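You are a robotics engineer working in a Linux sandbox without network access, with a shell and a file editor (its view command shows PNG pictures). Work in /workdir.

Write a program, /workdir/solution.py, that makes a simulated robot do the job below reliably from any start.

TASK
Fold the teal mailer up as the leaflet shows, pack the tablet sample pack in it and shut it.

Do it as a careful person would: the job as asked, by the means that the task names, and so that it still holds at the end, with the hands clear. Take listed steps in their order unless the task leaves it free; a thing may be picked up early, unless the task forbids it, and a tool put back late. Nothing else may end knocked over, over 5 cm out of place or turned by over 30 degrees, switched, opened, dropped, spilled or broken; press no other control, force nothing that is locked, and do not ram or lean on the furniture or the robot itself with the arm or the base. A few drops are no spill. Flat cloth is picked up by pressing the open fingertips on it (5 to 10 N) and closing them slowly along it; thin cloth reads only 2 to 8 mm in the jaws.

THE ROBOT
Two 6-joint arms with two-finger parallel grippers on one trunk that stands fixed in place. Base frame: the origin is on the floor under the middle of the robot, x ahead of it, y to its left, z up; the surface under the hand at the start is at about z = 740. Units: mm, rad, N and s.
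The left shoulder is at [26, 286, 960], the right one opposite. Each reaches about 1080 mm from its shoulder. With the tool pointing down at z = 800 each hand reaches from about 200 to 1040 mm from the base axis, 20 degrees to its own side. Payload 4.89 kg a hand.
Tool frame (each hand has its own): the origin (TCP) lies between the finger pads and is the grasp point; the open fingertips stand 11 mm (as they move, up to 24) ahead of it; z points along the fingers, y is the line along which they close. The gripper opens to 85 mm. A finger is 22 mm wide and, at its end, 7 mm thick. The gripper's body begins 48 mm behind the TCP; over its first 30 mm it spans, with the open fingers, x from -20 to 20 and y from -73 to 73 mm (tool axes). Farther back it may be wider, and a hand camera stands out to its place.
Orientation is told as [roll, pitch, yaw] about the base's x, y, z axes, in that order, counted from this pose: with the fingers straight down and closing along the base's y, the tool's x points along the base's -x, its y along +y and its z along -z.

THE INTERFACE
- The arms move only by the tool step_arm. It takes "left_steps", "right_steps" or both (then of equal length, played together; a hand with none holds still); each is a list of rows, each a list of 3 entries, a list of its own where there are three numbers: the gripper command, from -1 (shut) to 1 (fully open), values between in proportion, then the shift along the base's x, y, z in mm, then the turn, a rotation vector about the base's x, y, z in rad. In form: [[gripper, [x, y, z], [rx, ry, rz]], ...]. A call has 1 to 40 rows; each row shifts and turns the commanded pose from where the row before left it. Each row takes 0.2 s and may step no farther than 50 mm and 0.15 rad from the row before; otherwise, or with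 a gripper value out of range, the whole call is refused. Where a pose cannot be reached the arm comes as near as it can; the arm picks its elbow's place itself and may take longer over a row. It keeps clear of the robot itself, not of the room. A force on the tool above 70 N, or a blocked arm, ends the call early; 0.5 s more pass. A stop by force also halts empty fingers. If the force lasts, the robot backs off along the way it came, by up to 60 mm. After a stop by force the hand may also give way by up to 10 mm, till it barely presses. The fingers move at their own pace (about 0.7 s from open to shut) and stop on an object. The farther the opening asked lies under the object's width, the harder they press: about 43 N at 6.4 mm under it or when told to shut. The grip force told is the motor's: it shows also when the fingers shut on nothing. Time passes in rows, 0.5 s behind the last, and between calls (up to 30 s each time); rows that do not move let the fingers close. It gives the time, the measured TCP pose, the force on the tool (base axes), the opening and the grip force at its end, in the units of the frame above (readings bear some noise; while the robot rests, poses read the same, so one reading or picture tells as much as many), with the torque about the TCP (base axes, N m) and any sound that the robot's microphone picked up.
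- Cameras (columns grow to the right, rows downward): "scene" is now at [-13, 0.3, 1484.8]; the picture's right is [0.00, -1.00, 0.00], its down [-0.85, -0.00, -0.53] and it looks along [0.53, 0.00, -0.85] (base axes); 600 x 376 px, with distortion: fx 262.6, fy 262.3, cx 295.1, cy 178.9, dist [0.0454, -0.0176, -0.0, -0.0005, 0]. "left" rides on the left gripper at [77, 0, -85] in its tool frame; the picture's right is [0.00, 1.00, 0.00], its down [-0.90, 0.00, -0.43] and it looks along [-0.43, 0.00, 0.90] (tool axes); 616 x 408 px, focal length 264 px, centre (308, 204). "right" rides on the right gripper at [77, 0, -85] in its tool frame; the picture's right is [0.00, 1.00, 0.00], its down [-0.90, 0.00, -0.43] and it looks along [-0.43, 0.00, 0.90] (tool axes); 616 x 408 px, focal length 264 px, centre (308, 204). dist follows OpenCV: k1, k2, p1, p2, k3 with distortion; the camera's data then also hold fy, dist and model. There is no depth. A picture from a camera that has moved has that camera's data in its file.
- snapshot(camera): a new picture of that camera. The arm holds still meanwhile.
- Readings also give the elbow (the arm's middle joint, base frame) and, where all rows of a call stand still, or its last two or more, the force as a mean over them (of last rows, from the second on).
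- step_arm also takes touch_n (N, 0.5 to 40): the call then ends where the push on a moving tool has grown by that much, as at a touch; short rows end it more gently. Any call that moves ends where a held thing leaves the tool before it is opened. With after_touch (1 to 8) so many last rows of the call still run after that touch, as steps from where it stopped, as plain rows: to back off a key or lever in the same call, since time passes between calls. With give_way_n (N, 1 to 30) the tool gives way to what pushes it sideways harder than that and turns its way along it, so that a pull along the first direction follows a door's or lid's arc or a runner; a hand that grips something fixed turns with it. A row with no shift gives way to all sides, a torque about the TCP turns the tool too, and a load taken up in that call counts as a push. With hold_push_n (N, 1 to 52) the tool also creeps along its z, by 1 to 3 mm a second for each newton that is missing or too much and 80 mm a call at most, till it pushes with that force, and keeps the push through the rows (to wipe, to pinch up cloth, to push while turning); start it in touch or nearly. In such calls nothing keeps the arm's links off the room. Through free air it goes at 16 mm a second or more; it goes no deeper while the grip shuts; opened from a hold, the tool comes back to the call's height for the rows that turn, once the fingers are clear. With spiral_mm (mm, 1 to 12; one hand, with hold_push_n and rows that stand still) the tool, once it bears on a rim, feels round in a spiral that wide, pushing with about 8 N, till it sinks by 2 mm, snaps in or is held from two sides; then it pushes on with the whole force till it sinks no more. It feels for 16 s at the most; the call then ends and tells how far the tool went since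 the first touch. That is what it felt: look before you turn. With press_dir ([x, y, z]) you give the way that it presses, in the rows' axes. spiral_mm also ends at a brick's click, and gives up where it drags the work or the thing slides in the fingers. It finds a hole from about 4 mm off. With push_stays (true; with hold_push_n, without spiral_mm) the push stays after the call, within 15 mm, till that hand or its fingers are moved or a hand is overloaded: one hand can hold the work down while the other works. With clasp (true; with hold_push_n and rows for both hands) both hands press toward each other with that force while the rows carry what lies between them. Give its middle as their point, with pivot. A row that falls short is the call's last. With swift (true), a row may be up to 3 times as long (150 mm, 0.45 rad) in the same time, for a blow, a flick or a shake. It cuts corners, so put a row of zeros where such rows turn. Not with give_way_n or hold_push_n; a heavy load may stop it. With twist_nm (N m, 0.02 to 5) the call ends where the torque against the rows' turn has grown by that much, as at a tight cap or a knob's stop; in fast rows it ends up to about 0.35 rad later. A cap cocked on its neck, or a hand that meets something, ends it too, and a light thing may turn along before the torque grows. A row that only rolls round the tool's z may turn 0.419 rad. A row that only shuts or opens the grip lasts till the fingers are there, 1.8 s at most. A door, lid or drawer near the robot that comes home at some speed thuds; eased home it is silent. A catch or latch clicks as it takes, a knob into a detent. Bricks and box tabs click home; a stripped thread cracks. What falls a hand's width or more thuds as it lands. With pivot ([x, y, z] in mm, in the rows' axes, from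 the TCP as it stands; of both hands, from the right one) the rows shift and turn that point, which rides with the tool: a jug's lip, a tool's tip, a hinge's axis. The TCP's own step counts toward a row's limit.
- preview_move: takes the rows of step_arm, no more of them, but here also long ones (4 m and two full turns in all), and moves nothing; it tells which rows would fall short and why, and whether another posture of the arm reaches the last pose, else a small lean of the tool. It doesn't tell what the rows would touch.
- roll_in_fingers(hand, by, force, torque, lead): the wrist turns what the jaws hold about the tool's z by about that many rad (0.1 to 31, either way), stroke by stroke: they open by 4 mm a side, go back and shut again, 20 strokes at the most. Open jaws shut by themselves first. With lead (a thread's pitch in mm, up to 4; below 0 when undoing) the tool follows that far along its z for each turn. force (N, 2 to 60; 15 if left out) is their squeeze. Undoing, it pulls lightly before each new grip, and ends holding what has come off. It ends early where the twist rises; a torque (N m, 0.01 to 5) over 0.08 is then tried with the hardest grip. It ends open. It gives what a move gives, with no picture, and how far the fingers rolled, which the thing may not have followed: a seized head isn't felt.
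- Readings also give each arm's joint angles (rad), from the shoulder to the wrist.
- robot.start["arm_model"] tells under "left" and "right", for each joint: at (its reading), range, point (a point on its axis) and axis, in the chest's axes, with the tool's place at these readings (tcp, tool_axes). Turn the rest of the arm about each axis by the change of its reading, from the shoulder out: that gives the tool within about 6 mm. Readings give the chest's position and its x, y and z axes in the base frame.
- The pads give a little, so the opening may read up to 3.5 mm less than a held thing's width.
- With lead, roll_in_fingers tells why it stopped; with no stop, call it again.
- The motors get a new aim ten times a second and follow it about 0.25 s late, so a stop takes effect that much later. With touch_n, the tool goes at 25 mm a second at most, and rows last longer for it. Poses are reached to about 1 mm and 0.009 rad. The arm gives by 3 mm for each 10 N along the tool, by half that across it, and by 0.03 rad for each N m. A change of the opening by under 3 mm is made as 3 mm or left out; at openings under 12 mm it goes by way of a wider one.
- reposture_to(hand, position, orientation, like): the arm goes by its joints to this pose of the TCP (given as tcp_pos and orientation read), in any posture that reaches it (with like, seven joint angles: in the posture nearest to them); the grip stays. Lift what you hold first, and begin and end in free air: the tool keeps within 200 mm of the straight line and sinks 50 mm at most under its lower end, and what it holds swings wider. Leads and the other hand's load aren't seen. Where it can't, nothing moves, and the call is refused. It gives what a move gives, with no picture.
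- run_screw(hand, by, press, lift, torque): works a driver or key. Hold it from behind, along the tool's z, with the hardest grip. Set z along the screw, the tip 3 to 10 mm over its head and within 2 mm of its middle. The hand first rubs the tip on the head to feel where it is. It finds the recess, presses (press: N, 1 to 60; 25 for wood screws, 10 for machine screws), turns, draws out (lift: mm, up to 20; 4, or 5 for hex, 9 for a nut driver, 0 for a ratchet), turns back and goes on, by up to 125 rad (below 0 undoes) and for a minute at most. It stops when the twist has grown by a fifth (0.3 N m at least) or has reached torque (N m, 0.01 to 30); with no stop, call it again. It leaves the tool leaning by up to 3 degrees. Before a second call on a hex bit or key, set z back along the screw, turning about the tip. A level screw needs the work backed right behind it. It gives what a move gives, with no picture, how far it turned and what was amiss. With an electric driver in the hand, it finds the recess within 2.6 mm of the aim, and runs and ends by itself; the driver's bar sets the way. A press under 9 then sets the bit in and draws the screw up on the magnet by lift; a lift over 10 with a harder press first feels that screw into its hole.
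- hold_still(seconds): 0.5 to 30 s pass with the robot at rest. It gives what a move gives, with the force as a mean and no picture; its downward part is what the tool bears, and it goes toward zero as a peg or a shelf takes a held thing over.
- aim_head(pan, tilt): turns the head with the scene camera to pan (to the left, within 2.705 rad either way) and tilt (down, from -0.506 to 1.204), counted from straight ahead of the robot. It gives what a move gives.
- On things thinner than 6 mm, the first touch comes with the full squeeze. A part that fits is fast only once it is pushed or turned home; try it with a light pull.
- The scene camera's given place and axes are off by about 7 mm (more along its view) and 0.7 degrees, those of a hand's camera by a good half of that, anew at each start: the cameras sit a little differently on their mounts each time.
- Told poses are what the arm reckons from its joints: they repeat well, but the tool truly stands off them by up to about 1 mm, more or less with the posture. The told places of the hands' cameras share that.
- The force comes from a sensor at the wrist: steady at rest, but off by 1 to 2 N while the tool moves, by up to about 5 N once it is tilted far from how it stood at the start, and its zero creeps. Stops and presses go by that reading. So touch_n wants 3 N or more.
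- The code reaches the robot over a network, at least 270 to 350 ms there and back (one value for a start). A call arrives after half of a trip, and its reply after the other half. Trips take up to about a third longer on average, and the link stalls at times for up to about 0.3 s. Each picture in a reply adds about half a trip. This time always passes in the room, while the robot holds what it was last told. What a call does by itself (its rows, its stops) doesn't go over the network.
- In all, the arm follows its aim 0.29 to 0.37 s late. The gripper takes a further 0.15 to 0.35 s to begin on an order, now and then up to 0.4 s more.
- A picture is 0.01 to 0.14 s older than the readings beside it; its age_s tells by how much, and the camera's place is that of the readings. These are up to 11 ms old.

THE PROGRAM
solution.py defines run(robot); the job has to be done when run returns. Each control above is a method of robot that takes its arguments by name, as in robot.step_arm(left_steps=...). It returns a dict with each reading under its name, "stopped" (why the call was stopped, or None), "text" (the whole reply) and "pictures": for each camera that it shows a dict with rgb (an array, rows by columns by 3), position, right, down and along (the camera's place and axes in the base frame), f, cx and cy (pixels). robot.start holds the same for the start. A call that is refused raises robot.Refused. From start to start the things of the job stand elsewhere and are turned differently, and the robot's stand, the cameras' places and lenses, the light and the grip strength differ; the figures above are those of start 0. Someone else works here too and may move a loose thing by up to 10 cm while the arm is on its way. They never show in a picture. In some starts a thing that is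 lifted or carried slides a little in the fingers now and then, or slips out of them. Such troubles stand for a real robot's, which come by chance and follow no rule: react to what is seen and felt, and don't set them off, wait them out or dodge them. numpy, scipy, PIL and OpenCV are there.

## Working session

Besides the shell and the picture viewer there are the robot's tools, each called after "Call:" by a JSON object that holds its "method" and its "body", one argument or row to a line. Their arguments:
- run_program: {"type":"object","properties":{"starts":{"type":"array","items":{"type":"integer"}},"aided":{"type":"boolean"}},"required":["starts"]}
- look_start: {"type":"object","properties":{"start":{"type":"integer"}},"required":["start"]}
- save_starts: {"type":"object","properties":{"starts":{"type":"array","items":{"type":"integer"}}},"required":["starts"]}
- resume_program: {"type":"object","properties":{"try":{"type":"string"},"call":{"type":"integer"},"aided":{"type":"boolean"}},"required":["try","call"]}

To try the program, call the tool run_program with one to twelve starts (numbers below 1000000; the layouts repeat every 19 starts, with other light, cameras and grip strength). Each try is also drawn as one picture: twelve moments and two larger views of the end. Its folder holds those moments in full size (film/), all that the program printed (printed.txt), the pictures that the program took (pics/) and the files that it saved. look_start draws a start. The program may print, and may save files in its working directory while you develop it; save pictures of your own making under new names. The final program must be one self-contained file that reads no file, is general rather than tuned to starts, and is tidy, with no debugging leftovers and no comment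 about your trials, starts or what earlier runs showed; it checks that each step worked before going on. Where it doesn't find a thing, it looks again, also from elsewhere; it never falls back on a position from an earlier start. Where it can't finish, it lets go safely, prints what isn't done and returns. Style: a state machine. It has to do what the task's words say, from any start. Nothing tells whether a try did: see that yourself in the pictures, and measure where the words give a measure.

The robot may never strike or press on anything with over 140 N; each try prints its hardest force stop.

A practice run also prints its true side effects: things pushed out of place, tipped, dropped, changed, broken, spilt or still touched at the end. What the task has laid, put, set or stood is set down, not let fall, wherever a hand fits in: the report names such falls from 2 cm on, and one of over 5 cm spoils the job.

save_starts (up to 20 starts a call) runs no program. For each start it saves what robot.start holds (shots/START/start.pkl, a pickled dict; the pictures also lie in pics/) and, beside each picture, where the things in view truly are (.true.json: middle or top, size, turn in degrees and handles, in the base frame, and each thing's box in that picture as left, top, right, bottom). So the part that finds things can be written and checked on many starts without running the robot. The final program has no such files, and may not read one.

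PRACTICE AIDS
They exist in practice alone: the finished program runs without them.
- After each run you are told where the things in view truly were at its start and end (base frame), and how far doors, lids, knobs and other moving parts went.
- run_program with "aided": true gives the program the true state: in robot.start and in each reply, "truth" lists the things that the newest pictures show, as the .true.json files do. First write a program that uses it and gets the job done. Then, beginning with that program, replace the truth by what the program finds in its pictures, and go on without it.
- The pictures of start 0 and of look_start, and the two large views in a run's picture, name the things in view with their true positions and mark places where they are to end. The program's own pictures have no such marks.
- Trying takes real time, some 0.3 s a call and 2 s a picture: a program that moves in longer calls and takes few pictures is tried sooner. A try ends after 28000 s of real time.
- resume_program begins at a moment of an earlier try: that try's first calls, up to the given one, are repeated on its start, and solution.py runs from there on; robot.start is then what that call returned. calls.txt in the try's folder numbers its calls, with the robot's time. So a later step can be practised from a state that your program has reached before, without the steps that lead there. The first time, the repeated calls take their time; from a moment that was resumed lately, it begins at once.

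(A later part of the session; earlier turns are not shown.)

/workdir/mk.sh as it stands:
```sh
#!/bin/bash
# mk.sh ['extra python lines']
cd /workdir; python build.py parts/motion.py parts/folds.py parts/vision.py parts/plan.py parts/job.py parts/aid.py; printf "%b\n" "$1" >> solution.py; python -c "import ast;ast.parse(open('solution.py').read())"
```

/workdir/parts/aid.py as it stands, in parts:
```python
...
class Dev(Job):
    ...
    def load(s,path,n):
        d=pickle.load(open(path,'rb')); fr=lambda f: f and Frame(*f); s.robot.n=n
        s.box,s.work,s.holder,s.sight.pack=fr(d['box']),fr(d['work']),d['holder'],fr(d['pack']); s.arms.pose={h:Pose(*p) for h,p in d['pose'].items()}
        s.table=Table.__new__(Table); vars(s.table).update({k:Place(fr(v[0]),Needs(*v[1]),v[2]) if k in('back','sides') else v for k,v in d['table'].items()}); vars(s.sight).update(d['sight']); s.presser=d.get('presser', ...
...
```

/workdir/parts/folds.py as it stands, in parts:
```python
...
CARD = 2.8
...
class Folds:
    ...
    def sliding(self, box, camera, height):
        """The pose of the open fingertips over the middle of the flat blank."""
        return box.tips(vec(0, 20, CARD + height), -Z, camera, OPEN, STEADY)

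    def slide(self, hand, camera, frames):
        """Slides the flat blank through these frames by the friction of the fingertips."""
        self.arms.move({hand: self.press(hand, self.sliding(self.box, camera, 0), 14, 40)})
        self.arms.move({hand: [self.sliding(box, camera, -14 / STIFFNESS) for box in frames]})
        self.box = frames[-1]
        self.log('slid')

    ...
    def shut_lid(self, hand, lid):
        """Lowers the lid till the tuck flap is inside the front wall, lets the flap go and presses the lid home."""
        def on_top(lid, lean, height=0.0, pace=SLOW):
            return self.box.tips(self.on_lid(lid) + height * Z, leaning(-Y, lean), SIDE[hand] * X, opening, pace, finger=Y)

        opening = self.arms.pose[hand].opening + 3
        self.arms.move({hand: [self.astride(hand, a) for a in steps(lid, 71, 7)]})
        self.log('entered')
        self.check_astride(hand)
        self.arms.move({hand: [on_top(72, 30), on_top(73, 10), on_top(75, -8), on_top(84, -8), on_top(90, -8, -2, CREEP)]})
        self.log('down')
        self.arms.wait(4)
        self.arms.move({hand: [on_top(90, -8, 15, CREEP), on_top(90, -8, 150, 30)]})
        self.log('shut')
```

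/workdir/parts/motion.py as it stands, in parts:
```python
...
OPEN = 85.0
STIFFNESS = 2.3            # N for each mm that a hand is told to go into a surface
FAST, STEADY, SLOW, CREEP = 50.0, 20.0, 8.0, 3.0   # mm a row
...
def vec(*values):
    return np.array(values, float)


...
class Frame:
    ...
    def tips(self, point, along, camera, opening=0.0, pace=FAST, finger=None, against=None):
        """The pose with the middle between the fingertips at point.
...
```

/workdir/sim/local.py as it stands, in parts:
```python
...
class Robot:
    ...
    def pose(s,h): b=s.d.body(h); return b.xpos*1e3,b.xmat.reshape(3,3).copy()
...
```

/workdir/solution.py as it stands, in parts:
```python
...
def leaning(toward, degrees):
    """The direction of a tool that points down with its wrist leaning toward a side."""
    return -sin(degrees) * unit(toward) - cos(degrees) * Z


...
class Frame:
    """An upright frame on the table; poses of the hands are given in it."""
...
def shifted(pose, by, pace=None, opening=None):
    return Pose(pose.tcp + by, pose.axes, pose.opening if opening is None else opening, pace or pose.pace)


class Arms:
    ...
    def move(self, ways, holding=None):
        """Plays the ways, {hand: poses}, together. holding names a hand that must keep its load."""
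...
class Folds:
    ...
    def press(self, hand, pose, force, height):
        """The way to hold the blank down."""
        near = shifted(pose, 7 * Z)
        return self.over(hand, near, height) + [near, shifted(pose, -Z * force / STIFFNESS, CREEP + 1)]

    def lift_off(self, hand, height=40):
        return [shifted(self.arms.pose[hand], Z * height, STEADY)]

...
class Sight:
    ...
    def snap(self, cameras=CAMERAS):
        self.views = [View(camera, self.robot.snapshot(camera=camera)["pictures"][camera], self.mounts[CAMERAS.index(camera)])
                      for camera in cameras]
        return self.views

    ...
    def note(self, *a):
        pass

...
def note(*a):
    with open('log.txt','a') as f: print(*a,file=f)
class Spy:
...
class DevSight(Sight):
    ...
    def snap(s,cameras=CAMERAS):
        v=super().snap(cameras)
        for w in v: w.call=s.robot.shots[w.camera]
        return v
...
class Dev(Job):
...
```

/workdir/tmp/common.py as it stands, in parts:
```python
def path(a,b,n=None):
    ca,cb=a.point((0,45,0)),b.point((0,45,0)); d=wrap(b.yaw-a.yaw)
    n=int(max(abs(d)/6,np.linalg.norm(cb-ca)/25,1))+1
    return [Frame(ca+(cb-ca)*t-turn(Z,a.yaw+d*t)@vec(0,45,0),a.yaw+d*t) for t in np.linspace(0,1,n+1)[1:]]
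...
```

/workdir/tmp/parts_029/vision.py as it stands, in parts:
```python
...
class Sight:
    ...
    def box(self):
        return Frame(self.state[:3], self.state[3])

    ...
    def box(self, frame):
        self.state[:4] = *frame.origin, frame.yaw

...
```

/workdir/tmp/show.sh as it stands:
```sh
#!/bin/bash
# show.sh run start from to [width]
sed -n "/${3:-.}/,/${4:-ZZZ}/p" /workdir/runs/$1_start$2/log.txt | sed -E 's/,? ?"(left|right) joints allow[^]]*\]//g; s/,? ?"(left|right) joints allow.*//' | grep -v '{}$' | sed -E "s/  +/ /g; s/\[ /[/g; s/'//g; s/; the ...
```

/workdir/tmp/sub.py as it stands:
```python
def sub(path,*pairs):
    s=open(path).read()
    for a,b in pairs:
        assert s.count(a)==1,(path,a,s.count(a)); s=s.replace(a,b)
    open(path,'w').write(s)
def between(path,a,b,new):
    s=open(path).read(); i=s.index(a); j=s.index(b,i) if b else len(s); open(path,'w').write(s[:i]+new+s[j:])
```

```bash
cd /workdir; cp -r parts tmp/parts_030; python - <<'E'
import sys; sys.path.insert(0,'tmp')
from sub import *
sub('parts/folds.py',
 ('''        """The pose of the open fingertips over the middle of the flat blank."""
        return box.tips(vec(0, 20, CARD + height), -Z, camera, OPEN, STEADY)''',
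  '''        """The pose of the shut fingertips over the middle of the flat blank's floor."""
        return box.tips(vec(0, 10, CARD + height), -Z, camera, 0, 12)'''),
 ('self.sliding(self.box, camera, 0), 14, 40)','self.sliding(self.box, camera, 0), 12, 40)'),
 ('self.sliding(box, camera, -14 / STIFFNESS)','self.sliding(box, camera, -12 / STIFFNESS)'),
 ('on_top(90, -8, -2, CREEP)]','on_top(90, -8, -8, CREEP)]'))
E
./mk.sh "Dev.LIMIT=200\nDevSight.HELP=False\nDev.STOP='=front_wall'"; cat parts/vision.py
```

```text
from folds import *


CAMERAS = ("scene",) + HANDS
TABLE = 740.0
PACK = vec(110, 52, 28)
CREASE_RADIUS = 4.0
CELL = 5.0
GRID = np.stack(np.meshgrid(np.arange(50, 1200, CELL), np.arange(-800, 700, CELL)), -1)


def mailer_panels():
    """name: (parent, point on the crease, direction away from it, outline), in the flat blank."""
    def both_sides(*half):
        return list(half) + [(-u, v) for u, v in half[::-1]]

    panels = {"base": (None, (0, 0), (0, 0), both_sides((93, -56.5), (93, 56.5))),
              "front": ("base", (0, -56.5), (0, -1), both_sides((90, -111), (90, -56.5))),
              "back": ("base", (0, 56.5), (0, 1), both_sides((90, 56.5), (90, 111.5))),
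              "lid": ("back", (0, 111.5), (0, 1), both_sides((82, 111.5), (82, 221))),
              "tuck": ("lid", (0, 221), (0, 1), both_sides((77, 221), (77, 248), (71, 262), (57, 268)))}
    ear = [(90, 59), (141.5, 59), (141.5, 93.2), (116, 107.2), (90, 108.9)]
    for hand, side in SIDE.items():
        for name, parent, outline in (
                ("front ear", "front", [(u, -v) for u, v in ear]), ("back ear", "back", ear),
                ("wing", "lid", [(82, 113), (98, 120), (113, 135), (127, 160), (127, 197.4), (82, 213.3)]),
                ("outer", "base", [(93, -57), (148, -57), (148, 57), (93, 57)]),
                ("top", hand + " outer", [(148, -53), (155, -53), (155, 53), (148, 53)]),
                ("inner", hand + " top", [(155, -53), (207, -50.4), (207, 50.4), (155, 53)])):
            panels[hand + " " + name] = (parent, (side * outline[0][0], 0), (side, 0), [(side * u, v) for u, v in outline])
    return panels


class Model:
    """The mailer's shape. A state is x, y, z, yaw and then the bend of each crease."""

    def __init__(self):
        panels = mailer_panels()
        self.names = list(panels)
        self.creases = [(self.names.index(parent), vec(*point, 0), np.cross(vec(*away, 0), Z))
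                        for parent, point, away, _ in list(panels.values())[1:]]
        self.outlines, self.borders, samples = [], [], []
        for index, (*_, outline) in enumerate(panels.values()):
            corners = np.array([(*corner, 0) for corner in outline], float)
            corners = corners[::1 if np.cross(corners[1] - corners[0], corners[2] - corners[1])[2] > 0 else -1]
            edges = np.roll(corners, -1, 0) - corners
            normals = np.array([unit(np.cross(edge, Z)) for edge in edges])
            self.outlines.append(corners)
            self.borders.append((normals, (normals * corners).sum(1)))
            for corner, edge, normal in zip(corners, edges, normals):
                count = int(np.linalg.norm(edge) // 6)
                samples += [(index, corner + edge * (k + 0.5) / count, normal) for k in range(count)]
        self.panel, self.points, self.normals = map(np.array, zip(*samples))
        self.cut = ~np.any([self.within(i, self.points + 0.3 * self.normals) for i in range(len(panels))], 0)

    def slot(self, name):
        """Where a crease stands in a state."""
        return 3 + self.names.index(name)

    def within(self, index, points):
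        normals, offsets = self.borders[index]
        return (points @ normals.T < offsets).all(-1)

    def place(self, state):
        """The turn and shift that take each panel from the flat blank to its place."""
        turns, shifts = [turn(Z, state[3])], [state[:3] + HALF * Z]
        for (parent, point, axis), bend in zip(self.creases, state[4:]):
            turns.append(turns[parent] @ turn(axis, bend))
            shifts.append(shifts[parent] + (turns[parent] - turns[-1]) @ point)
        return np.array(turns), np.array(shifts)

    def edge_points(self, state):
        turns, shifts = self.place(state)
        return np.einsum("nij,nj->ni", turns[self.panel], self.points) + shifts[self.panel]

    def faces(self, state):
        return [corners @ t.T + s for corners, t, s in zip(self.outlines, *self.place(state))]

    def first_hit(self, state, eye, points):
        """How far, as a share of the way from the eye to each point, the sight line first meets another panel."""
        nearest = np.full(len(points), np.inf)
        for index, (t, s) in enumerate(zip(*self.place(state))):
            start, way = (eye - s) @ t, (points - eye) @ t
            share = -start[2] / np.where(np.abs(way[:, 2]) < 1e-6, 1e-6, way[:, 2])
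            hit = self.within(index, start + share[:, None] * way) & (share > 0) & (self.panel != index)
            nearest[hit] = np.minimum(nearest, share)[hit]
        return nearest


def is_teal(rgb):
    r, g, b = np.moveaxis(rgb, -1, 0)
    return (g - r > 0.3 * g + 6) & (np.abs(b - g) < 0.45 * (g - r) + 4)


def is_wood(rgb):
    r, g, b = np.moveaxis(rgb, -1, 0)
    return (r - b > 0.26 * r + 3) & (r > g) & (g > b) & (r > 75)


def is_blue(rgb):
    r, g, b = np.moveaxis(rgb, -1, 0)
    return (b - r > 0.15 * b + 5) & (b - g > 0.1 * b + 3) & (b - g > 0.8 * (g - r))


def mailer_evidence(rgb):
    """1 where the mailer is, -1 where it is not, and less where a hand or an arm may hide it."""
    return np.select([is_teal(rgb), is_wood(rgb), rgb.min(-1) > 150], [1.0, -1.0, -0.3]).astype(np.float32)


def pack_evidence(rgb):
    return np.select([is_blue(rgb), is_wood(rgb) | is_teal(rgb), rgb.max(-1) > 70], [1.0, -1.0, 0.8]).astype(np.float32)


def painted(shape, polygons):
    """A mask of the convex hulls of these sets of pixels."""
    mask = np.zeros(shape[:2], np.uint8)
    for corners in polygons:
        cv2.fillConvexPoly(mask, cv2.convexHull(np.round(corners * 16).astype(np.int32)), 1, shift=4)
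    return mask


def on_grid(points):
    return (points[..., :2] - GRID[0, 0]) / CELL


def pack_corners(pack):
    return pack.point([(u, v, z) for u in (-0.5, 0.5) for v in (-0.5, 0.5) for z in (0, 1)] * PACK)


def alike(pack, other):
    """The same pack's frame, end for end if that brings it nearer to the other's yaw."""
    return Frame(pack.origin, other.yaw + wrap(2 * (pack.yaw - other.yaw)) / 2)


class View:
    """One picture. mount is the correction of its camera: a shift and a turn (degrees) in its own axes."""

    def __init__(self, camera, picture, mount):
        self.camera, self.mount, self.rgb = camera, mount, np.asarray(picture["rgb"], np.float32)
        self.told = vec(*picture["position"]), np.array([picture[k] for k in ("right", "down", "along")], float).T
        self.focal, self.centre = vec(picture["f"], picture.get("fy", picture["f"])), vec(picture["cx"], picture["cy"])
        self.distortion = picture.get("dist", [0.0] * 5)
        u, _, vt = np.linalg.svd(self.told[1])
        self.told = self.told[0], u @ vt

    @property
    def eye(self):
        return self.told[0] + self.told[1] @ self.mount[:3]

    def project(self, points):
        seen = (points - self.eye) @ self.told[1] @ turn(self.mount[3:], 1)
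        x, y = np.moveaxis(seen[..., :2] / np.maximum(seen[..., 2:], 20), -1, 0).clip(-2, 2)
        (k1, k2, p1, p2, k3), r = self.distortion, x * x + y * y
        gain = 1 + np.polyval([k3, k2, k1, 0], np.minimum(r, 2))
        return self.centre + self.focal * np.stack([x * gain + 2 * p1 * x * y + p2 * (r + 2 * x * x),
                                                    y * gain + 2 * p2 * x * y + p1 * (r + 2 * y * y)], -1)

    def colours(self, pixels):
        return cv2.remap(self.rgb, pixels.astype(np.float32), None, cv2.INTER_LINEAR)

    def from_above(self, level):
        """The picture laid on the grid at this height; black where it shows nothing."""
        return self.colours(self.project(np.dstack([GRID, np.full(GRID.shape[:2], level)])))

    def shadow(self, solids, level):
        """The cells at this height that these convex solids hide."""
        eye = self.eye
        return painted(GRID.shape, [on_grid(eye + (s - eye) * (level - eye[2]) / (s[:, 2:] - eye[2])) for s in solids])


Edges = namedtuple("Edges", "index normal target found missing")


def match_edges(model, state, view, reach):
    """Looks, up to reach mm from each edge that the view should show, for where the teal ends."""
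    turns = model.place(state)[0][model.panel]
    points, outward, face = model.edge_points(state), np.einsum("nij,nj->ni", turns, model.normals), turns[:, :, 2]
    sight = points - view.eye
    sight /= np.linalg.norm(sight, axis=1)[:, None]
    across = np.cross(np.cross(face, outward), sight)
    across *= np.sign((across * outward).sum(1))[:, None] / np.linalg.norm(across, axis=1)[:, None]
    pixels = view.project(points)
    normal = (view.project(points + np.cross(face, outward)) - pixels) @ [[0, 1], [-1, 0]]
    normal /= np.linalg.norm(normal, axis=1)[:, None] + 1e-9
    scale = ((view.project(points + across) - pixels) * normal).sum(1)
    normal, scale = normal * np.sign(scale)[:, None], np.abs(scale)
    facing = (face * sight).sum(1)
    rise, run = (face * across).sum(1), (outward * across).sum(1)
    offset = np.where(model.cut, -HALF * np.sign(facing) * rise, HALF - CREASE_RADIUS * (np.abs(rise) + run - 1))
    backed = np.isfinite([model.first_hit(state, view.eye, points + beyond * across) for beyond in (1, 4)]).any(0)
    shown = (model.first_hit(state, view.eye, points) > 0.995) & (np.abs(facing) > 0.15)
    shown &= ((pixels > 4) & (pixels < vec(*view.rgb.shape[1::-1]) - 5)).all(1)
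    shown &= ~backed | model.cut & (-2 * offset * scale > 1.3)
    index = np.flatnonzero(shown)
    if not len(index):
        return Edges(index, normal[index], pixels[index], np.zeros(0, bool), np.zeros(0, bool))

    window = np.maximum(reach * scale[index], 2.0)[:, None]
    along = np.arange(-np.ceil(window.max()) - 4, np.ceil(window.max()) + 4.1, 0.5)
    start = pixels[index] + normal[index] * (offset * scale)[index, None]
    colours = view.colours(start[:, None] + along[:, None] * normal[index, None])
    tint = colours[..., 1] - colours[..., 0]
    drop = np.roll(tint, 2, 1) - np.roll(tint, -2, 1)
    beyond = np.roll(colours, -8, 1)
    peak = (drop >= np.roll(drop, 1, 1)) & (drop > np.roll(drop, -1, 1)) & (drop > 12) & (np.abs(along) <= window)
    peak &= is_teal(np.roll(colours, 5, 1)) & ~is_teal(np.roll(colours, -3, 1))
    peak &= np.where(backed[index, None], is_teal(np.roll(colours, -14, 1)) | is_teal(beyond), beyond[..., 0] > 70)
    best = np.argmax(peak * np.minimum(drop, 60) / (1 + (along / window) ** 2), 1)
    rows = np.arange(len(index))
    low, mid, high = (drop[rows, (best + k) % len(along)] for k in (-1, 0, 1))
    shift = along[best] + 0.25 * (high - low) / np.maximum(2 * mid - low - high, 1e-3)
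    found = peak[rows, best]
    middle = colours[:, len(along) // 2]
    return Edges(index, normal[index], pixels[index] + normal[index] * shift[:, None], found,
                 ~found & (is_teal(middle) | is_wood(middle)))


def fit(model, views, state, spread, mounts, mount_weight, reaches=(16, 12, 8, 5, 3, 2, 2)):
    """The state and camera mounts that lay the model's edges on the pictures' edges, and how firm they are."""
    def residuals(values):
        mounts.flat = values[len(state):]
        points = model.edge_points(values[:len(state)])
        return np.concatenate([((view.project(points[e.index]) - e.target) * e.normal).sum(1)[e.found]
                               for view, e in zip(views, edges)])

    first = np.append(state, mounts)
    values, prior = first.copy(), block_diag(np.diag(spread ** -2.0), mount_weight)
    for reach in reaches:
        edges = [match_edges(model, values[:len(state)], view, reach) for view in views]
        for _ in range(3):
            error = residuals(values)
            slopes = np.column_stack([(residuals(values + 0.01 * e) - error) / 0.01 for e in np.eye(len(values))])
            weight = 1 / (1 + (error / (0.25 * reach)) ** 2) / (0.5 * reach) ** 2
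            firmness = slopes.T @ (slopes * weight[:, None]) + prior
            values -= np.linalg.solve(firmness, slopes.T @ (weight * error) + prior @ (values - first))
        residuals(values)
    return values[:len(state)], np.linalg.inv(firmness)


class Sight:
    """Keeps what the cameras have told: the mailer's state, the pack's place and their own mounts."""

    MOUNT_SPREAD = vec(7, 7, 10, 0.7, 0.7, 0.7, *[4, 4, 4, 0.4, 0.4, 0.4] * 2)

    def __init__(self, robot):
        self.robot, self.model, self.pack = robot, Model(), None
        self.views, self.fixed, self.doubts = [], [], []
        self.mounts, self.mount_weight = np.zeros((len(CAMERAS), 6)), np.diag(self.MOUNT_SPREAD ** -2)
        self.state = vec(*GRID.mean((0, 1)), TABLE, 0, *[0] * len(self.model.creases))

    @property
    def box(self):
        return Frame(self.state[:3], self.state[3])

    @box.setter
    def box(self, frame):
        self.state[:4] = *frame.origin, frame.yaw

    def bend(self, name):
        return self.state[self.model.slot(name)]

    def expect(self, bends):
        for name, bend in bends.items():
            self.state[self.model.slot(name)] = bend

    def fix(self, bends):
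        """Notes bends that cannot change any more."""
        self.expect(bends)
        self.fixed += map(self.model.slot, bends)

    def doubt(self, names, options):
        """Notes creases that are about to be bent; the next look picks their bends from these options."""
        self.doubts.append((names, options))

    def snap(self, cameras=CAMERAS):
        self.views = [View(camera, self.robot.snapshot(camera=camera)["pictures"][camera], self.mounts[CAMERAS.index(camera)])
                      for camera in cameras]
        return self.views

    def search(self, view, distance, degrees):
        """The state in which the mailer, shifted and turned up to so much, best covers the teal in a view."""
        level, (column, row) = self.state[2], np.round(on_grid(self.state)).astype(int)
        evidence, best = mailer_evidence(view.from_above(level)), (-np.inf, None)
        shifts = GRID - GRID[row, column]
        for yaw in steps(-degrees, degrees, 4):
            state = self.state + np.eye(len(self.state))[3] * yaw
            shadow = view.shadow(self.model.faces(state), level).astype(np.float32)
            score = cv2.filter2D(evidence, -1, shadow, anchor=(int(column), int(row)), borderType=cv2.BORDER_CONSTANT)
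            score[np.linalg.norm(shifts, axis=-1) > distance] = -np.inf
            state[:2] += shifts.reshape(-1, 2)[score.argmax()]
            best = max(best, (score.max(), state), key=lambda found: found[0])
        return best[1]

    def support(self, views, state, reach=2.5):
        """How many of the edge points that should show are there, and how many are not."""
        edges = [match_edges(self.model, state, view, reach) for view in views]
        return sum(e.found.sum() for e in edges), sum(e.missing.sum() for e in edges)

    def choose(self, views, state, names, options):
        """The state with those bends of the named creases, out of the options, that agree best with the views."""
        def agreement(trial):
            faces, (found, missing) = self.model.faces(trial), self.support(views, trial, 4)
            covered = sum((e * painted(e.shape, map(view.project, faces))).sum() for view, e in zip(views, evidence))
            return covered / 40 + found - missing

        evidence, trials = [mailer_evidence(view.rgb) for view in views], np.tile(state, (len(options), 1))
        trials[:, [self.model.slot(name) for name in names]] = np.reshape(options, (len(options), -1))
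        return max(trials, key=agreement)

    def refined(self, views, state):
        for names, options in self.doubts:
            state = self.choose(views, state, names, options)
        spread = np.append(vec(10, 10, 0.01, 4), np.where(np.abs(state[4:]) < 2, 0.7, 5.0))
        spread[self.fixed] = 0.3
        spread[[self.model.slot(name) for names, _ in self.doubts for name in names]] = 8
        mounts = self.mounts.copy()
        state, _ = fit(self.model, views, state, spread, self.mounts, self.mount_weight)
        found, missing = self.support(views, state)
        self.mounts[:] = mounts
        return state, found, missing

    def look(self):
        """Finds the mailer anew: where it was, else near by, else anywhere."""
        views = self.snap()
        results = [self.refined(views, self.state)]
        for share, distance, degrees in ((0.15, 150, 48), (0.4, 900, 180)):
            state, found, missing = max(results, key=lambda result: result[1] - result[2])
            if missing > share * found or found < 60:
                results.append(self.refined(views, self.search(views[0], distance, degrees)))
        state, found, missing = max(results, key=lambda result: result[1] - result[2])
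        self.note(state, found, missing, len(results))
        if missing > 0.4 * found or found < 60:
            raise Trouble("the mailer does not show as expected")
        self.state, self.doubts = state, []

    def note(self, *a):
        pass

    def calibrate(self, views):
        """Finds the flat blank, and with it how the cameras truly sit."""
        self.mounts[:] = 0
        spread = np.append(vec(20, 20, 0.01, 5), np.full(len(self.model.creases), 0.01))
        state, doubt = fit(self.model, views, self.search(views[0], 900, 180), spread, self.mounts,
                           np.diag(self.MOUNT_SPREAD ** -2), (24, 20, 16, 12, 8, 5, 3, 2, 2))
        for view in views:
            found, missing = self.support([view], state)
            self.note(state, found, missing, view.camera)
            if missing > 0.25 * found or found < 50:
                raise Trouble("the views of the flat blank do not agree")
        self.state, self.mount_weight = state, np.linalg.inv(doubt[len(state):, len(state):])

    def find_pack(self, view, level, near=None):
        """The pack's frame, lying at this height, or None. near: a point within 200 mm of it."""
        def cover(place):
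            mask = painted(evidence.shape, [view.project(pack_corners(Frame((*place[:2], level), place[2])))])
            return mask, (evidence * mask).sum()

        evidence, best = pack_evidence(view.rgb), (0.0, None)
        blue = cv2.dilate(is_blue(view.from_above(level + PACK[2] / 2)).astype(np.uint8), np.ones((3, 3), np.uint8))
        _, _, stats, middles = cv2.connectedComponentsWithStats(blue)
        areas = stats[:, cv2.CC_STAT_AREA] * CELL ** 2
        for middle in GRID[0, 0] + CELL * middles[(areas > 1500) & (areas < 16000)]:
            if near is not None and np.linalg.norm(middle - near[:2]) > 200:
                continue
            place = max((vec(*middle, yaw) for yaw in range(0, 180, 15)), key=lambda p: cover(p)[1])
            for stride in [8] * 5 + [4, 4, 4, 2, 2, 2, 1, 1, 1, 0.5, 0.5]:
                place = max([place] + [place + stride * sign * e for e in np.eye(3) for sign in (-1, 1)], key=lambda p: cover(p)[1])
            mask, _ = cover(place)
            if mask.sum() > 100:
                rim = cv2.dilate(mask, np.ones((9, 9), np.uint8)) > cv2.dilate(mask, np.ones((3, 3), np.uint8))
                score = evidence[mask > 0].mean() - evidence[rim].mean()
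                best = max(best, (score, Frame((*place[:2], level), place[2])), key=lambda found: found[0])
        self.score = best[0]
        return best[1] if best[0] > 1.1 else None

    def locate_pack(self):
        """Renews the pack's place from the last pictures, if they show it; those from the hands count first."""
        for near in (self.pack and self.pack.origin, None):
            for view in self.views[::-1]:
                pack = self.find_pack(view, self.state[2], near)
                if pack:
                    self.pack = pack
                    return True
        return False
```

Call:
{"method": "run_program", "body": {
  "starts": [3,7,10],
  "aided": true
}}

```text
start 3: the program ran to its end; ended at 63 s after 40 calls; force stops 0; side effects: none; picture: runs/031_start3/film.png
truly, at the start (base frame, mm): teal mailer middle [708.0, -123.0, 741.0], turned -41.0 degrees; tablet sample pack middle [656.0, 158.0, 754.0], turned -104.0 degrees; teal mailer inside top [710.0, -120.0, 743.0], turned -41.0 degrees; teal mailer front wall middle [652.0, -186.0, 741.0], turned to 0.0 degrees (shut 90.0, open 0.0); teal mailer left inner wall middle [571.0, -3.0, 741.0], turned to 0.0 degrees (shut 90.0, open 0.0); teal mailer left back ear middle [676.0, 15.0, 741.0], turned to 0.0 degrees (shut 90.0, open 0.0); teal mailer left lid wing middle [742.0, 70.0, 741.0], turned to 0.0 degrees (shut 90.0, open 0.0); teal mailer right front ear middle [739.0, -261.0, 741.0], turned to -0.0 degrees (shut 90.0, open 0.0); teal mailer left wall top middle [594.0, -23.0, 741.0], turned to 0.0 degrees (shut 90.0, open 0.0); teal mailer left front ear middle [567.0, -109.0, 741.0], turned to -0.0 degrees (shut 90.0, open 0.0); teal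 mailer left outer wall middle [617.0, -43.0, 741.0], turned to -0.0 degrees (shut 90.0, open 0.0); mailer leaflet middle [906.0, 225.0, 873.0], turned -38.0 degrees; teal mailer right outer wall middle [799.0, -203.0, 741.0], turned to -0.0 degrees (shut 90.0, open 0.0); teal mailer right wall top middle [822.0, -224.0, 741.0], turned to 0.0 degrees (shut 90.0, open 0.0); teal mailer lid middle [818.0, 2.0, 741.0], turned to -0.0 degrees (shut 90.0, open 0.0)
truly, at the end (base frame, mm): teal mailer middle [716.0, -115.0, 742.0], turned -42.0 degrees; tablet sample pack middle [605.0, 256.0, 754.0], turned -58.0 degrees; teal mailer inside top [719.0, -112.0, 743.0], turned -42.0 degrees; teal mailer right front ear middle [747.0, -252.0, 742.0], turned to 0.0 degrees (shut 90.0, open 0.0); mailer leaflet middle [906.0, 225.0, 873.0], turned -38.0 degrees; teal mailer left lid wing middle [751.0, 79.0, 742.0], turned to 0.0 degrees (shut 90.0, open 0.0); teal mailer left back ear middle [686.0, 23.0, 742.0], turned to 0.0 degrees (shut 90.0, open 0.0); teal mailer front wall middle [661.0, -177.0, 742.0], turned to 0.1 degrees (shut 90.0, open 0.0); teal mailer right outer wall middle [807.0, -195.0, 742.0], turned to 0.0 degrees (shut 90.0, open 0.0); teal mailer right wall top middle [830.0, -215.0, 742.0], turned to 0.0 degrees (shut 90.0, open 0.0); teal mailer right inner wall middle [853.0, -235.0, 742.0], turned to 0.0 degrees (shut 90.0, open 0.0); teal mailer lid middle [827.0, 10.0, 742.0], turned to -0.0 degrees (shut 90.0, open 0.0); teal mailer back wall middle [772.0, -52.0, 742.0], turned to 0.0 degrees (shut 90.0, open 0.0); teal mailer tuck flap middle [879.0, 69.0, 742.0], turned to -0.0 degrees (shut 90.0, open 0.0); teal mailer left wall top middle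 [603.0, -14.0, 742.0], turned to -0.0 degrees (shut 90.0, open 0.0); teal mailer left outer wall middle [626.0, -34.0, 742.0], turned to 0.0 degrees (shut 90.0, open 0.0)
truly, parts that move: teal mailer front wall turns from 90 (shut) to 0 (open) degrees: 0 at the start, 0 to 0.1 on the way, 0.1 at the end; teal mailer left inner wall turns from 90 (shut) to 0 (open) degrees: 0 at the start, 0 to 0 on the way, -0 at the end; teal mailer left back ear turns from 90 (shut) to 0 (open) degrees: 0 at the start, 0 to 0 on the way, 0 at the end; teal mailer left lid wing turns from 90 (shut) to 0 (open) degrees: 0 at the start, 0 to 0 on the way, 0 at the end; teal mailer right front ear turns from 90 (shut) to 0 (open) degrees: -0 at the start, -0 to -0 on the way, 0 at the end; teal mailer left wall top turns from 90 (shut) to 0 (open) degrees: 0 at the start, 0 to 0 on the way, -0 at the end; teal mailer left front ear turns from 90 (shut) to 0 (open) degrees: -0 at the start, -0 to -0 on the way, 0 at the end; teal mailer left outer wall turns from 90 (shut) to 0 (open) degrees: -0 at the start, -0 to -0 on the way, 0 at the end

start 7: the program ran to its end; ended at 136 s after 82 calls; force stops 4, the hardest at 70 N; side effects: none; picture: runs/031_start7/film.png
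truly, at the start (base frame, mm): teal mailer middle [457.0, -170.0, 741.0], turned -108.0 degrees; tablet sample pack middle [594.0, 111.0, 754.0], turned 74.0 degrees; teal mailer inside top [461.0, -171.0, 743.0], turned -108.0 degrees; teal mailer right lid wing middle [587.0, -318.0, 741.0], turned to 0.0 degrees (shut 90.0, open 0.0); teal mailer tuck flap middle [691.0, -244.0, 741.0], turned to -0.0 degrees (shut 90.0, open 0.0); yellow plug middle [520.0, -494.0, 747.0], turned 0.0 degrees; teal mailer lid middle [616.0, -220.0, 741.0], turned to -0.0 degrees (shut 90.0, open 0.0); teal mailer right back ear middle [502.0, -304.0, 741.0], turned to 0.0 degrees (shut 90.0, open 0.0); red plug middle [480.0, -538.0, 747.0], turned 0.0 degrees; green plug middle [440.0, -494.0, 747.0], turned 0.0 degrees; teal mailer back wall middle [538.0, -195.0, 741.0], turned to -0.0 degrees (shut 90.0, open 0.0); teal mailer left lid wing middle [648.0, -123.0, 741.0], turned to 0.0 degrees (shut 90.0, open 0.0); teal mailer right wall top middle [412.0, -315.0, 741.0], turned to 0.0 degrees (shut 90.0, open 0.0); teal mailer right inner wall middle [403.0, -344.0, 741.0], turned to 0.0 degrees (shut 90.0, open 0.0); teal mailer right outer wall middle [421.0, -285.0, 741.0], turned to -0.0 degrees (shut 90.0, open 0.0); teal mailer left inner wall middle [512.0, 4.0, 741.0], turned to 0.0 degrees (shut 90.0, open 0.0)
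truly, at the end (base frame, mm): teal mailer middle [502.0, -169.0, 741.0], turned -108.0 degrees; tablet sample pack middle [671.0, 127.0, 754.0], turned 87.0 degrees; teal mailer inside top [506.0, -170.0, 743.0], turned -108.0 degrees; teal mailer left wall top middle [549.0, -25.0, 742.0], turned to -0.0 degrees (shut 90.0, open 0.0); teal mailer left inner wall middle [558.0, 4.0, 742.0], turned to -0.0 degrees (shut 90.0, open 0.0); teal mailer left outer wall middle [539.0, -54.0, 742.0], turned to 0.1 degrees (shut 90.0, open 0.0); teal mailer right back ear middle [545.0, -304.0, 742.0], turned to 0.2 degrees (shut 90.0, open 0.0); teal mailer right inner wall middle [445.0, -342.0, 742.0], turned to -0.0 degrees (shut 90.0, open 0.0); teal mailer left front ear middle [459.0, -34.0, 742.0], turned to 0.0 degrees (shut 90.0, open 0.0); teal mailer right wall top middle [455.0, -313.0, 742.0], turned to -0.0 degrees (shut 90.0, open 0.0); teal mailer right outer wall middle [464.0, -284.0, 742.0], turned to 0.2 degrees (shut 90.0, open 0.0); teal mailer right lid wing middle [629.0, -318.0, 742.0], turned to 0.0 degrees (shut 90.0, open 0.0); yellow plug middle [520.0, -494.0, 747.0], turned 0.0 degrees; teal mailer left back ear middle [616.0, -86.0, 742.0], turned to 0.1 degrees (shut 90.0, open 0.0); green plug middle [440.0, -494.0, 747.0], turned 0.0 degrees; teal mailer right front ear middle [388.0, -252.0, 742.0], turned to 0.0 degrees (shut 90.0, open 0.0)
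truly, parts that move: teal mailer right lid wing turns from 90 (shut) to 0 (open) degrees: 0 at the start, 0 to 0 on the way, 0 at the end; teal mailer tuck flap turns from 90 (shut) to 0 (open) degrees: -0 at the start, -0 to -0 on the way, -0 at the end; teal mailer lid turns from 90 (shut) to 0 (open) degrees: -0 at the start, -0 to -0 on the way, -0 at the end; teal mailer right back ear turns from 90 (shut) to 0 (open) degrees: 0 at the start, 0 to 0.2 on the way, 0.2 at the end; teal mailer back wall turns from 90 (shut) to 0 (open) degrees: -0 at the start, -0 to -0 on the way, 0 at the end; teal mailer left lid wing turns from 90 (shut) to 0 (open) degrees: 0 at the start, 0 to 0.1 on the way, 0.1 at the end; teal mailer right wall top turns from 90 (shut) to 0 (open) degrees: 0 at the start, 0 to 0 on the way, -0 at the end; teal mailer right inner wall turns from 90 (shut) to 0 (open) degrees: 0 at the start, 0 to 0 on the way, -0 at the end
Step 'slide_blank': stopped in row 3 (right hand): the force on the tool passed its limit at 70 N (the readings are from after the stop); the commanded pose is now the measured one.
Step 'slide_blank': stopped in row 6 (right hand): the force on the tool passed its limit at 70 N (the readings are from after the stop); the commanded pose is now the measured one.
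Step 'slide_blank': stopped in row 4 (right hand): the force on the tool passed its limit at 70 N (the readings are from after the stop); the commanded pose is now the measured one.
Step 'slide_blank': stopped in row 2 (right hand): the force on the tool passed its limit at 70 N (the readings are from after the stop); the commanded pose is now the measured one.

start 10: the program ran to its end; ended at 70 s after 40 calls; force stops 0; side effects: none; picture: runs/031_start10/film.png
truly, at the start (base frame, mm): teal mailer middle [399.0, -222.0, 741.0], turned -79.0 degrees; tablet sample pack middle [402.0, 102.0, 754.0], turned 131.0 degrees; teal mailer inside top [403.0, -221.0, 743.0], turned -79.0 degrees; teal mailer right inner wall middle [434.0, -401.0, 741.0], turned to 0.0 degrees (shut 90.0, open 0.0); teal mailer right back ear middle [503.0, -319.0, 741.0], turned to 0.0 degrees (shut 90.0, open 0.0); teal mailer right wall top middle [429.0, -371.0, 741.0], turned to 0.0 degrees (shut 90.0, open 0.0); teal mailer right outer wall middle [423.0, -341.0, 741.0], turned to -0.0 degrees (shut 90.0, open 0.0); teal mailer right lid wing middle [583.0, -290.0, 741.0], turned to 0.0 degrees (shut 90.0, open 0.0); yellow plug middle [470.0, -544.0, 747.0], turned 0.0 degrees; teal mailer right front ear middle [340.0, -351.0, 741.0], turned to -0.0 degrees (shut 90.0, open 0.0); green plug middle [390.0, -544.0, 747.0], turned 0.0 degrees; teal mailer back wall middle [482.0, -206.0, 741.0], turned to -0.0 degrees (shut 90.0, open 0.0); red plug middle [430.0, -588.0, 747.0], turned 0.0 degrees; teal mailer lid middle [563.0, -190.0, 741.0], turned to -0.0 degrees (shut 90.0, open 0.0); blue plug middle [350.0, -588.0, 747.0], turned 0.0 degrees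; teal mailer front wall middle [317.0, -238.0, 741.0], turned to 0.0 degrees (shut 90.0, open 0.0)
truly, at the end (base frame, mm): teal mailer middle [444.0, -161.0, 742.0], turned -81.0 degrees; tablet sample pack middle [640.0, 116.0, 754.0], turned 87.0 degrees; teal mailer inside top [448.0, -160.0, 743.0], turned -81.0 degrees; teal mailer right wall top middle [466.0, -311.0, 742.0], turned to 0.0 degrees (shut 90.0, open 0.0); teal mailer right inner wall middle [471.0, -341.0, 742.0], turned to 0.0 degrees (shut 90.0, open 0.0); teal mailer right outer wall middle [462.0, -281.0, 742.0], turned to 0.0 degrees (shut 90.0, open 0.0); teal mailer left inner wall middle [417.0, 19.0, 742.0], turned to -0.0 degrees (shut 90.0, open 0.0); teal mailer left wall top middle [421.0, -11.0, 742.0], turned to -0.0 degrees (shut 90.0, open 0.0); teal mailer left back ear middle [508.0, -35.0, 742.0], turned to 0.0 degrees (shut 90.0, open 0.0); teal mailer left outer wall middle [426.0, -41.0, 742.0], turned to 0.2 degrees (shut 90.0, open 0.0); teal mailer right front ear middle [379.0, -287.0, 742.0], turned to 0.0 degrees (shut 90.0, open 0.0); teal mailer right back ear middle [542.0, -262.0, 742.0], turned to 0.0 degrees (shut 90.0, open 0.0); teal mailer left lid wing middle [594.0, -35.0, 742.0], turned to 0.1 degrees (shut 90.0, open 0.0); teal mailer left front ear middle [345.0, -60.0, 742.0], turned to 0.0 degrees (shut 90.0, open 0.0); teal mailer front wall middle [361.0, -173.0, 742.0], turned to 0.1 degrees (shut 90.0, open 0.0); teal mailer right lid wing middle [625.0, -237.0, 742.0], turned to 0.1 degrees (shut 90.0, open 0.0)
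truly, parts that move: teal mailer right inner wall turns from 90 (shut) to 0 (open) degrees: 0 at the start, 0 to 0 on the way, 0 at the end; teal mailer right back ear turns from 90 (shut) to 0 (open) degrees: 0 at the start, 0 to 0 on the way, 0 at the end; teal mailer right wall top turns from 90 (shut) to 0 (open) degrees: 0 at the start, 0 to 0 on the way, 0 at the end; teal mailer right outer wall turns from 90 (shut) to 0 (open) degrees: -0 at the start, -0 to -0 on the way, 0 at the end; teal mailer right lid wing turns from 90 (shut) to 0 (open) degrees: 0 at the start, 0 to 0.1 on the way, 0.1 at the end; teal mailer right front ear turns from 90 (shut) to 0 (open) degrees: -0 at the start, -0 to -0 on the way, 0 at the end; teal mailer back wall turns from 90 (shut) to 0 (open) degrees: -0 at the start, -0 to -0 on the way, 0 at the end; teal mailer lid turns from 90 (shut) to 0 (open) degrees: -0 at the start, -0 to -0 on the way, -0 at the end
```

```bash
cd /workdir; tmp/show.sh 031 7 =slide_blank =front_wall 200 | grep -v "stops so far: [0-9], the hardest at 70 N}"; for s in 3 10; do tmp/show.sh 031 $s =slide_blank =front_wall 200; done; grep -B21 "^stopped in row" runs/031_start7/texts.txt | grep -E "^#|right_(tcp|orien|contact|joint)"; python - <<'E'
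import pickle
d=pickle.load(open('/workdir/shots/7/start.pkl','rb'))
print([j['range'] for j in d['arm_model']['right']['joints']] if 'joints' in d['arm_model']['right'] else d['arm_model']['right'])
E
```

```text
 36.1 =slide_blank #20 l[0,0,0] w0 r[0,0,1] w0 [0 0 1] -1 0 
 see 1 [0.4 -0.3] -1.0 444 31 
 #26 47.5 {stopped: stopped in row 3 (right hand): the force on the tool passed its limit at 70 N (the readings are from after the stop), stops so far: 1, the hardest at 70 N, stopped in row 3 (right 
 47.5 TROUBLE stopped in row 3 (right hand): the force on the tool passed its limit at 70 N (the readings are from after the stop) l[0,0,0] w0 r[1,0,1] w0 [0 3 1] -1 0 
 see 1 [0.6 0.5] -0.9 656 14 
 56.5 =slide_blank #33 l[0,0,0] w0 r[-1,1,1] w0 [1 0 1] -1 0 
 see 1 [0.7 0.3] -0.9 442 25 
 #39 68.2 {stopped: stopped in row 6 (right hand): the force on the tool passed its limit at 70 N (the readings are from after the stop), stops so far: 2, the hardest at 70 N, stopped in row 6 (right 
 68.2 TROUBLE stopped in row 6 (right hand): the force on the tool passed its limit at 70 N (the readings are from after the stop) l[0,0,0] w0 r[1,-1,4] w0 [-5 15 1] -1 0 
 see 1 [0.3 0.7] -0.7 654 14 
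 77.4 =slide_blank #46 l[0,-1,0] w0 r[-1,0,0] w0 [0 1 1] -1 0 
 see 1 [0.4 0.5] -0.7 443 17 
 #52 89.3 {stopped: stopped in row 4 (right hand): the force on the tool passed its limit at 70 N (the readings are from after the stop), stops so far: 3, the hardest at 70 N, stopped in row 4 (right 
 89.3 TROUBLE stopped in row 4 (right hand): the force on the tool passed its limit at 70 N (the readings are from after the stop) l[0,0,0] w0 r[0,0,1] w0 [-4 13 1] -1 0 
 see 1 [0.5 -0.3] -0.5 656 14 
 98.6 =slide_blank #59 l[0,-1,0] w0 r[-1,1,1] w0 [0 0 1] -1 0 
 see 1 [0.5 -0.4] -0.5 449 19 
 #65 110.3 {stopped: stopped in row 2 (right hand): the force on the tool passed its limit at 70 N (the readings are from after the stop), stops so far: 4, the hardest at 70 N, stopped in row 2 (right
110.3 TROUBLE stopped in row 2 (right hand): the force on the tool passed its limit at 70 N (the readings are from after the stop) l[0,-1,1] w0 r[0,0,0] w0 [-2 6 1] 0 0 
 see 1 [0.5 -0.3] -0.4 658 15 
119.5 =slide_blank #72 l[0,0,0] w0 r[-1,1,1] w0 [1 0 2] 0 0 
 see 1 [0.7 -0.4] -0.4 448 22 
130.6 slid l[1,0,0] w0 r[1,-7,17] w0 [0 -4 1] 0 0 
 see 1 [0.3 0.4] -0.4 664 20 
134.6 =park_pack #82 l[0,0,0] w0 r[0,1,0] w0 [0 0 1] 0 0 
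 pack True 1.76 [-0.8 -1.9 14. ] 1.0
134.6 margin 25 25 [670. 130. 740.] l[0,0,0] w0 r[0,1,0] w0 [0 0 1] 0 0 
134.6 =front_wall #82 l[0,0,0] w0 r[0,1,0] w0 [0 0 1] 0 0 
 34.8 =slide_blank #20 l[-1,-1,1] w0 r[0,-1,-1] w0 [-1 0 1] 0 0 
 see 1 [-1.1 -0. ] -0.1 481 14 
 44.9 slid l[0,-4,9] w0 r[-1,-1,0] w0 [0 -11 1] -1 0 
 see 1 [-0.8 -1.1] -1.0 658 9 
 48.2 =park_pack #30 l[-1,-2,2] w0 r[0,-1,-1] w0 [-1 -1 2] -1 0 
 pack True 1.85 [0.5 -2.1 14. ] 0.0
 48.2 margin 14 14 [605. 255. 740.] l[-1,-2,2] w0 r[0,-1,-1] w0 [-1 -1 2] -1 0 
 48.2 =slide_blank #30 l[-1,-2,2] w0 r[0,-1,-1] w0 [-1 -1 2] -1 0 
 see 1 [-1.1 -0.9] -1.0 477 16 
 58.2 slid l[0,-5,9] w0 r[0,-1,-1] w0 [0 -6 1] -1 0 
 see 1 [-0.8 -1.4] -1.0 665 8 
 61.3 =park_pack #40 l[-1,-2,1] w0 r[0,-1,-1] w0 [-1 -1 2] -1 0 
 pack True 1.85 [-0.4 -2.7 14. ] -1.0
 61.3 margin 14 14 [605. 255. 740.] l[-1,-2,1] w0 r[0,-1,-1] w0 [-1 -1 2] -1 0 
 61.3 =front_wall #40 l[-1,-2,1] w0 r[0,-1,-1] w0 [-1 -1 2] -1 0 
 34.6 =slide_blank #20 l[-1,0,0] w0 r[0,0,0] w0 [-1 0 1] 1 0 
 see 1 [-1.6 -0.5] 0.9 435 11 
 48.0 slid l[2,-4,11] w0 r[0,0,0] w0 [31 -28 1] -1 0 
 see 2 [-0.4 0. ] 0.7 672 12 
 51.9 =park_pack #30 l[-1,0,0] w0 r[0,0,0] w0 [0 0 2] 1 0 
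 pack True 1.76 [5.2 4.5 14. ] 3.0
 51.9 margin 25 25 [645. 110. 740.] l[-1,0,0] w0 r[0,0,0] w0 [0 0 2] 1 0 
 51.9 =slide_blank #30 l[-1,0,0] w0 r[0,0,0] w0 [0 0 2] 1 0 
 see 1 [-0.9 -0.3] 0.8 436 11 
 64.4 slid l[3,-3,13] w0 r[0,0,0] w0 [15 -8 1] 1 0 
 see 1 [-0.7 0.2] 1.4 664 14 
 68.5 =park_pack #40 l[-1,-1,0] w0 r[0,0,0] w0 [-1 0 2] 1 0 
 pack True 1.76 [6.2 4.9 14. ] 2.0
 68.5 margin 22 25 [645. 110. 740.] l[-1,-1,0] w0 r[0,0,0] w0 [-1 0 2] 1 0 
 68.5 =front_wall #40 l[-1,-1,0] w0 r[0,0,0] w0 [-1 0 2] 1 0 
right_tcp_pos: [474.2, -173.2, 766.8]
right_orientation: [0.003, 0.002, 1.276]
right_contact_force: [-0.1, -0.6, 1.4]
right_joint angles: [0.255, 0.41, 0.0, 2.213, 2.62, 1.571, -1.021]
right_tcp_pos: [498.9, -172.7, 767.1]
right_orientation: [0.002, -0.002, 1.271]
right_contact_force: [-0.9, -0.5, 3.7]
right_joint angles: [0.243, 0.443, 0.0, 2.152, 2.595, 1.569, -1.026]
right_tcp_pos: [507.6, -172.3, 766.9]
right_orientation: [0.002, 0.002, 1.265]
right_contact_force: [0.4, -0.3, 1.1]
right_joint angles: [0.241, 0.456, 0.0, 2.128, 2.58, 1.571, -1.025]
right_tcp_pos: [510.5, -171.5, 766.8]
right_orientation: [0.002, 0.002, 1.269]
right_contact_force: [0.3, 0.0, 0.2]
right_joint angles: [0.241, 0.459, 0.0, 2.121, 2.578, 1.571, -1.028]
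{'at': [-0.19565, 0.35011, 0.0, 1.58528, 1.93574, 1.5708, -0.19583], 'range': [[-2.96706, 2.96706], [-1.65806, 1.95477], [0.0, 0.0], [0.03491, 2.86234], [-1.15192, 4.76475], [-2.96706, 2.96706], [-3.05433, 3.05433]], 'point': [[60.0, -420.0, 0.0], [86.8, -284.6, 0.0], [86.8, -284.6, 0.0], [204.4, -441.5, 399.2], [563.6, -512.7, 259.4], [588.3, -388.1, 259.4], [686.4, -407.5, 159.4]], 'axis': [[0.0, 0.0, 1.0], [0.1944, 0.9809, 0.0], [0.0, 0.0, 0.0], [0.1944, 0.9809, 0.0], [-0.1944, -0.9809, 0.0], [-0.9809, 0.1944, -0.0002], [0.0002, 0.0, -1.0]], 'slides': [False, False, False, False, False, False, False], 'tcp': [686.4, -407.5, 17.4], 'tool_axes': [[-1.0, -0.0001, -0.0002], [-0.0001, 1.0, 0.0], [0.0002, 0.0, -1.0]]}
```

View /workdir/runs/031_start7/film.png

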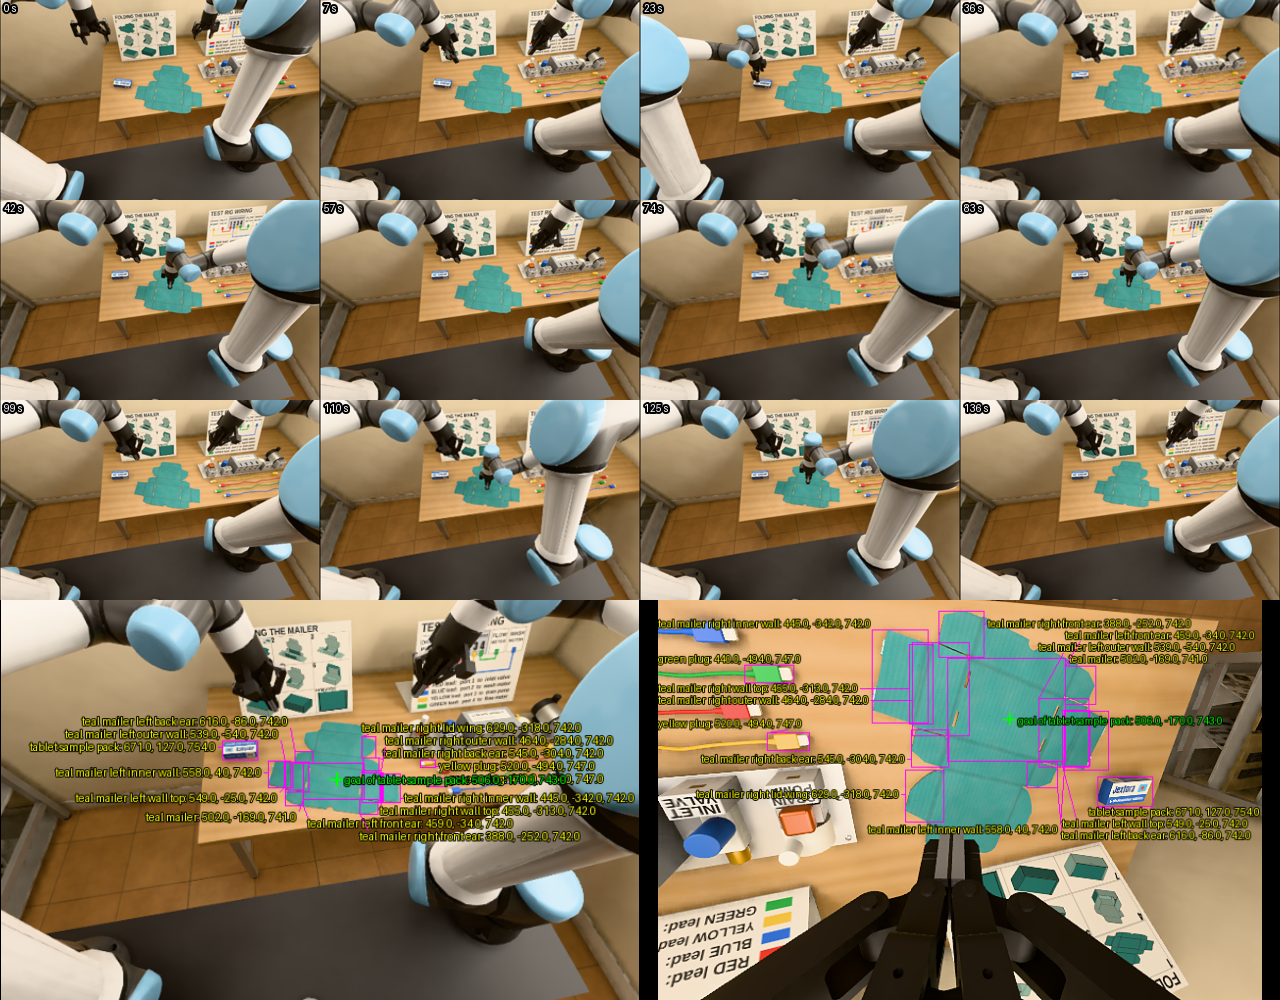

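```bash
cd /workdir; cat > tmp/exp_slide.py <<'E'
def run(robot):
    j=Dev(Spy(robot)); j.load('/workdir/runs/031_start7/at20.pkl',20); a=j.arms; hand='right'
    def truth():
        j.sight.snap(['scene']); t=j.robot.T['teal mailer']; return Frame((*t['centre'][:2],740),t['yaw'])
    for name,lean,force,pace,opening,across in (('lean25 8N',25,8,12,0,0),('vert 5N',0,5,12,0,0),('vert 12N slow',0,12,3,0,0),('lean25 open across',25,8,12,60,1),('vert open across 6N',0,6,12,60,1),('lean45 8N',45,8,12,0,1)):
        for d in (45*X,-45*X):
            b=truth(); F=Frame(b.origin,0)
            cam=X if across else Y
            p=F.tips(vec(0,0,CARD),leaning(d,lean),-cam if across else -cam,opening,against=Z)
            try:
                a.move({hand:j.press(hand,p,force,40)}); f0=a.force(hand)
                a.move({hand:[shifted(a.pose[hand],d,pace)]}); f1=a.force(hand)
                res='ok'
            except Trouble as e: res=str(e)[:40]; f1=f0
            a.move({hand:j.lift_off(hand,60)})
            c=truth(); note(name,d,res,f0,f1,c.origin-b.origin,round(c.yaw-b.yaw))
E
./mk.sh "DevSight.HELP=False"; cat tmp/exp_slide.py >> solution.py
```

```text
(no output)
```

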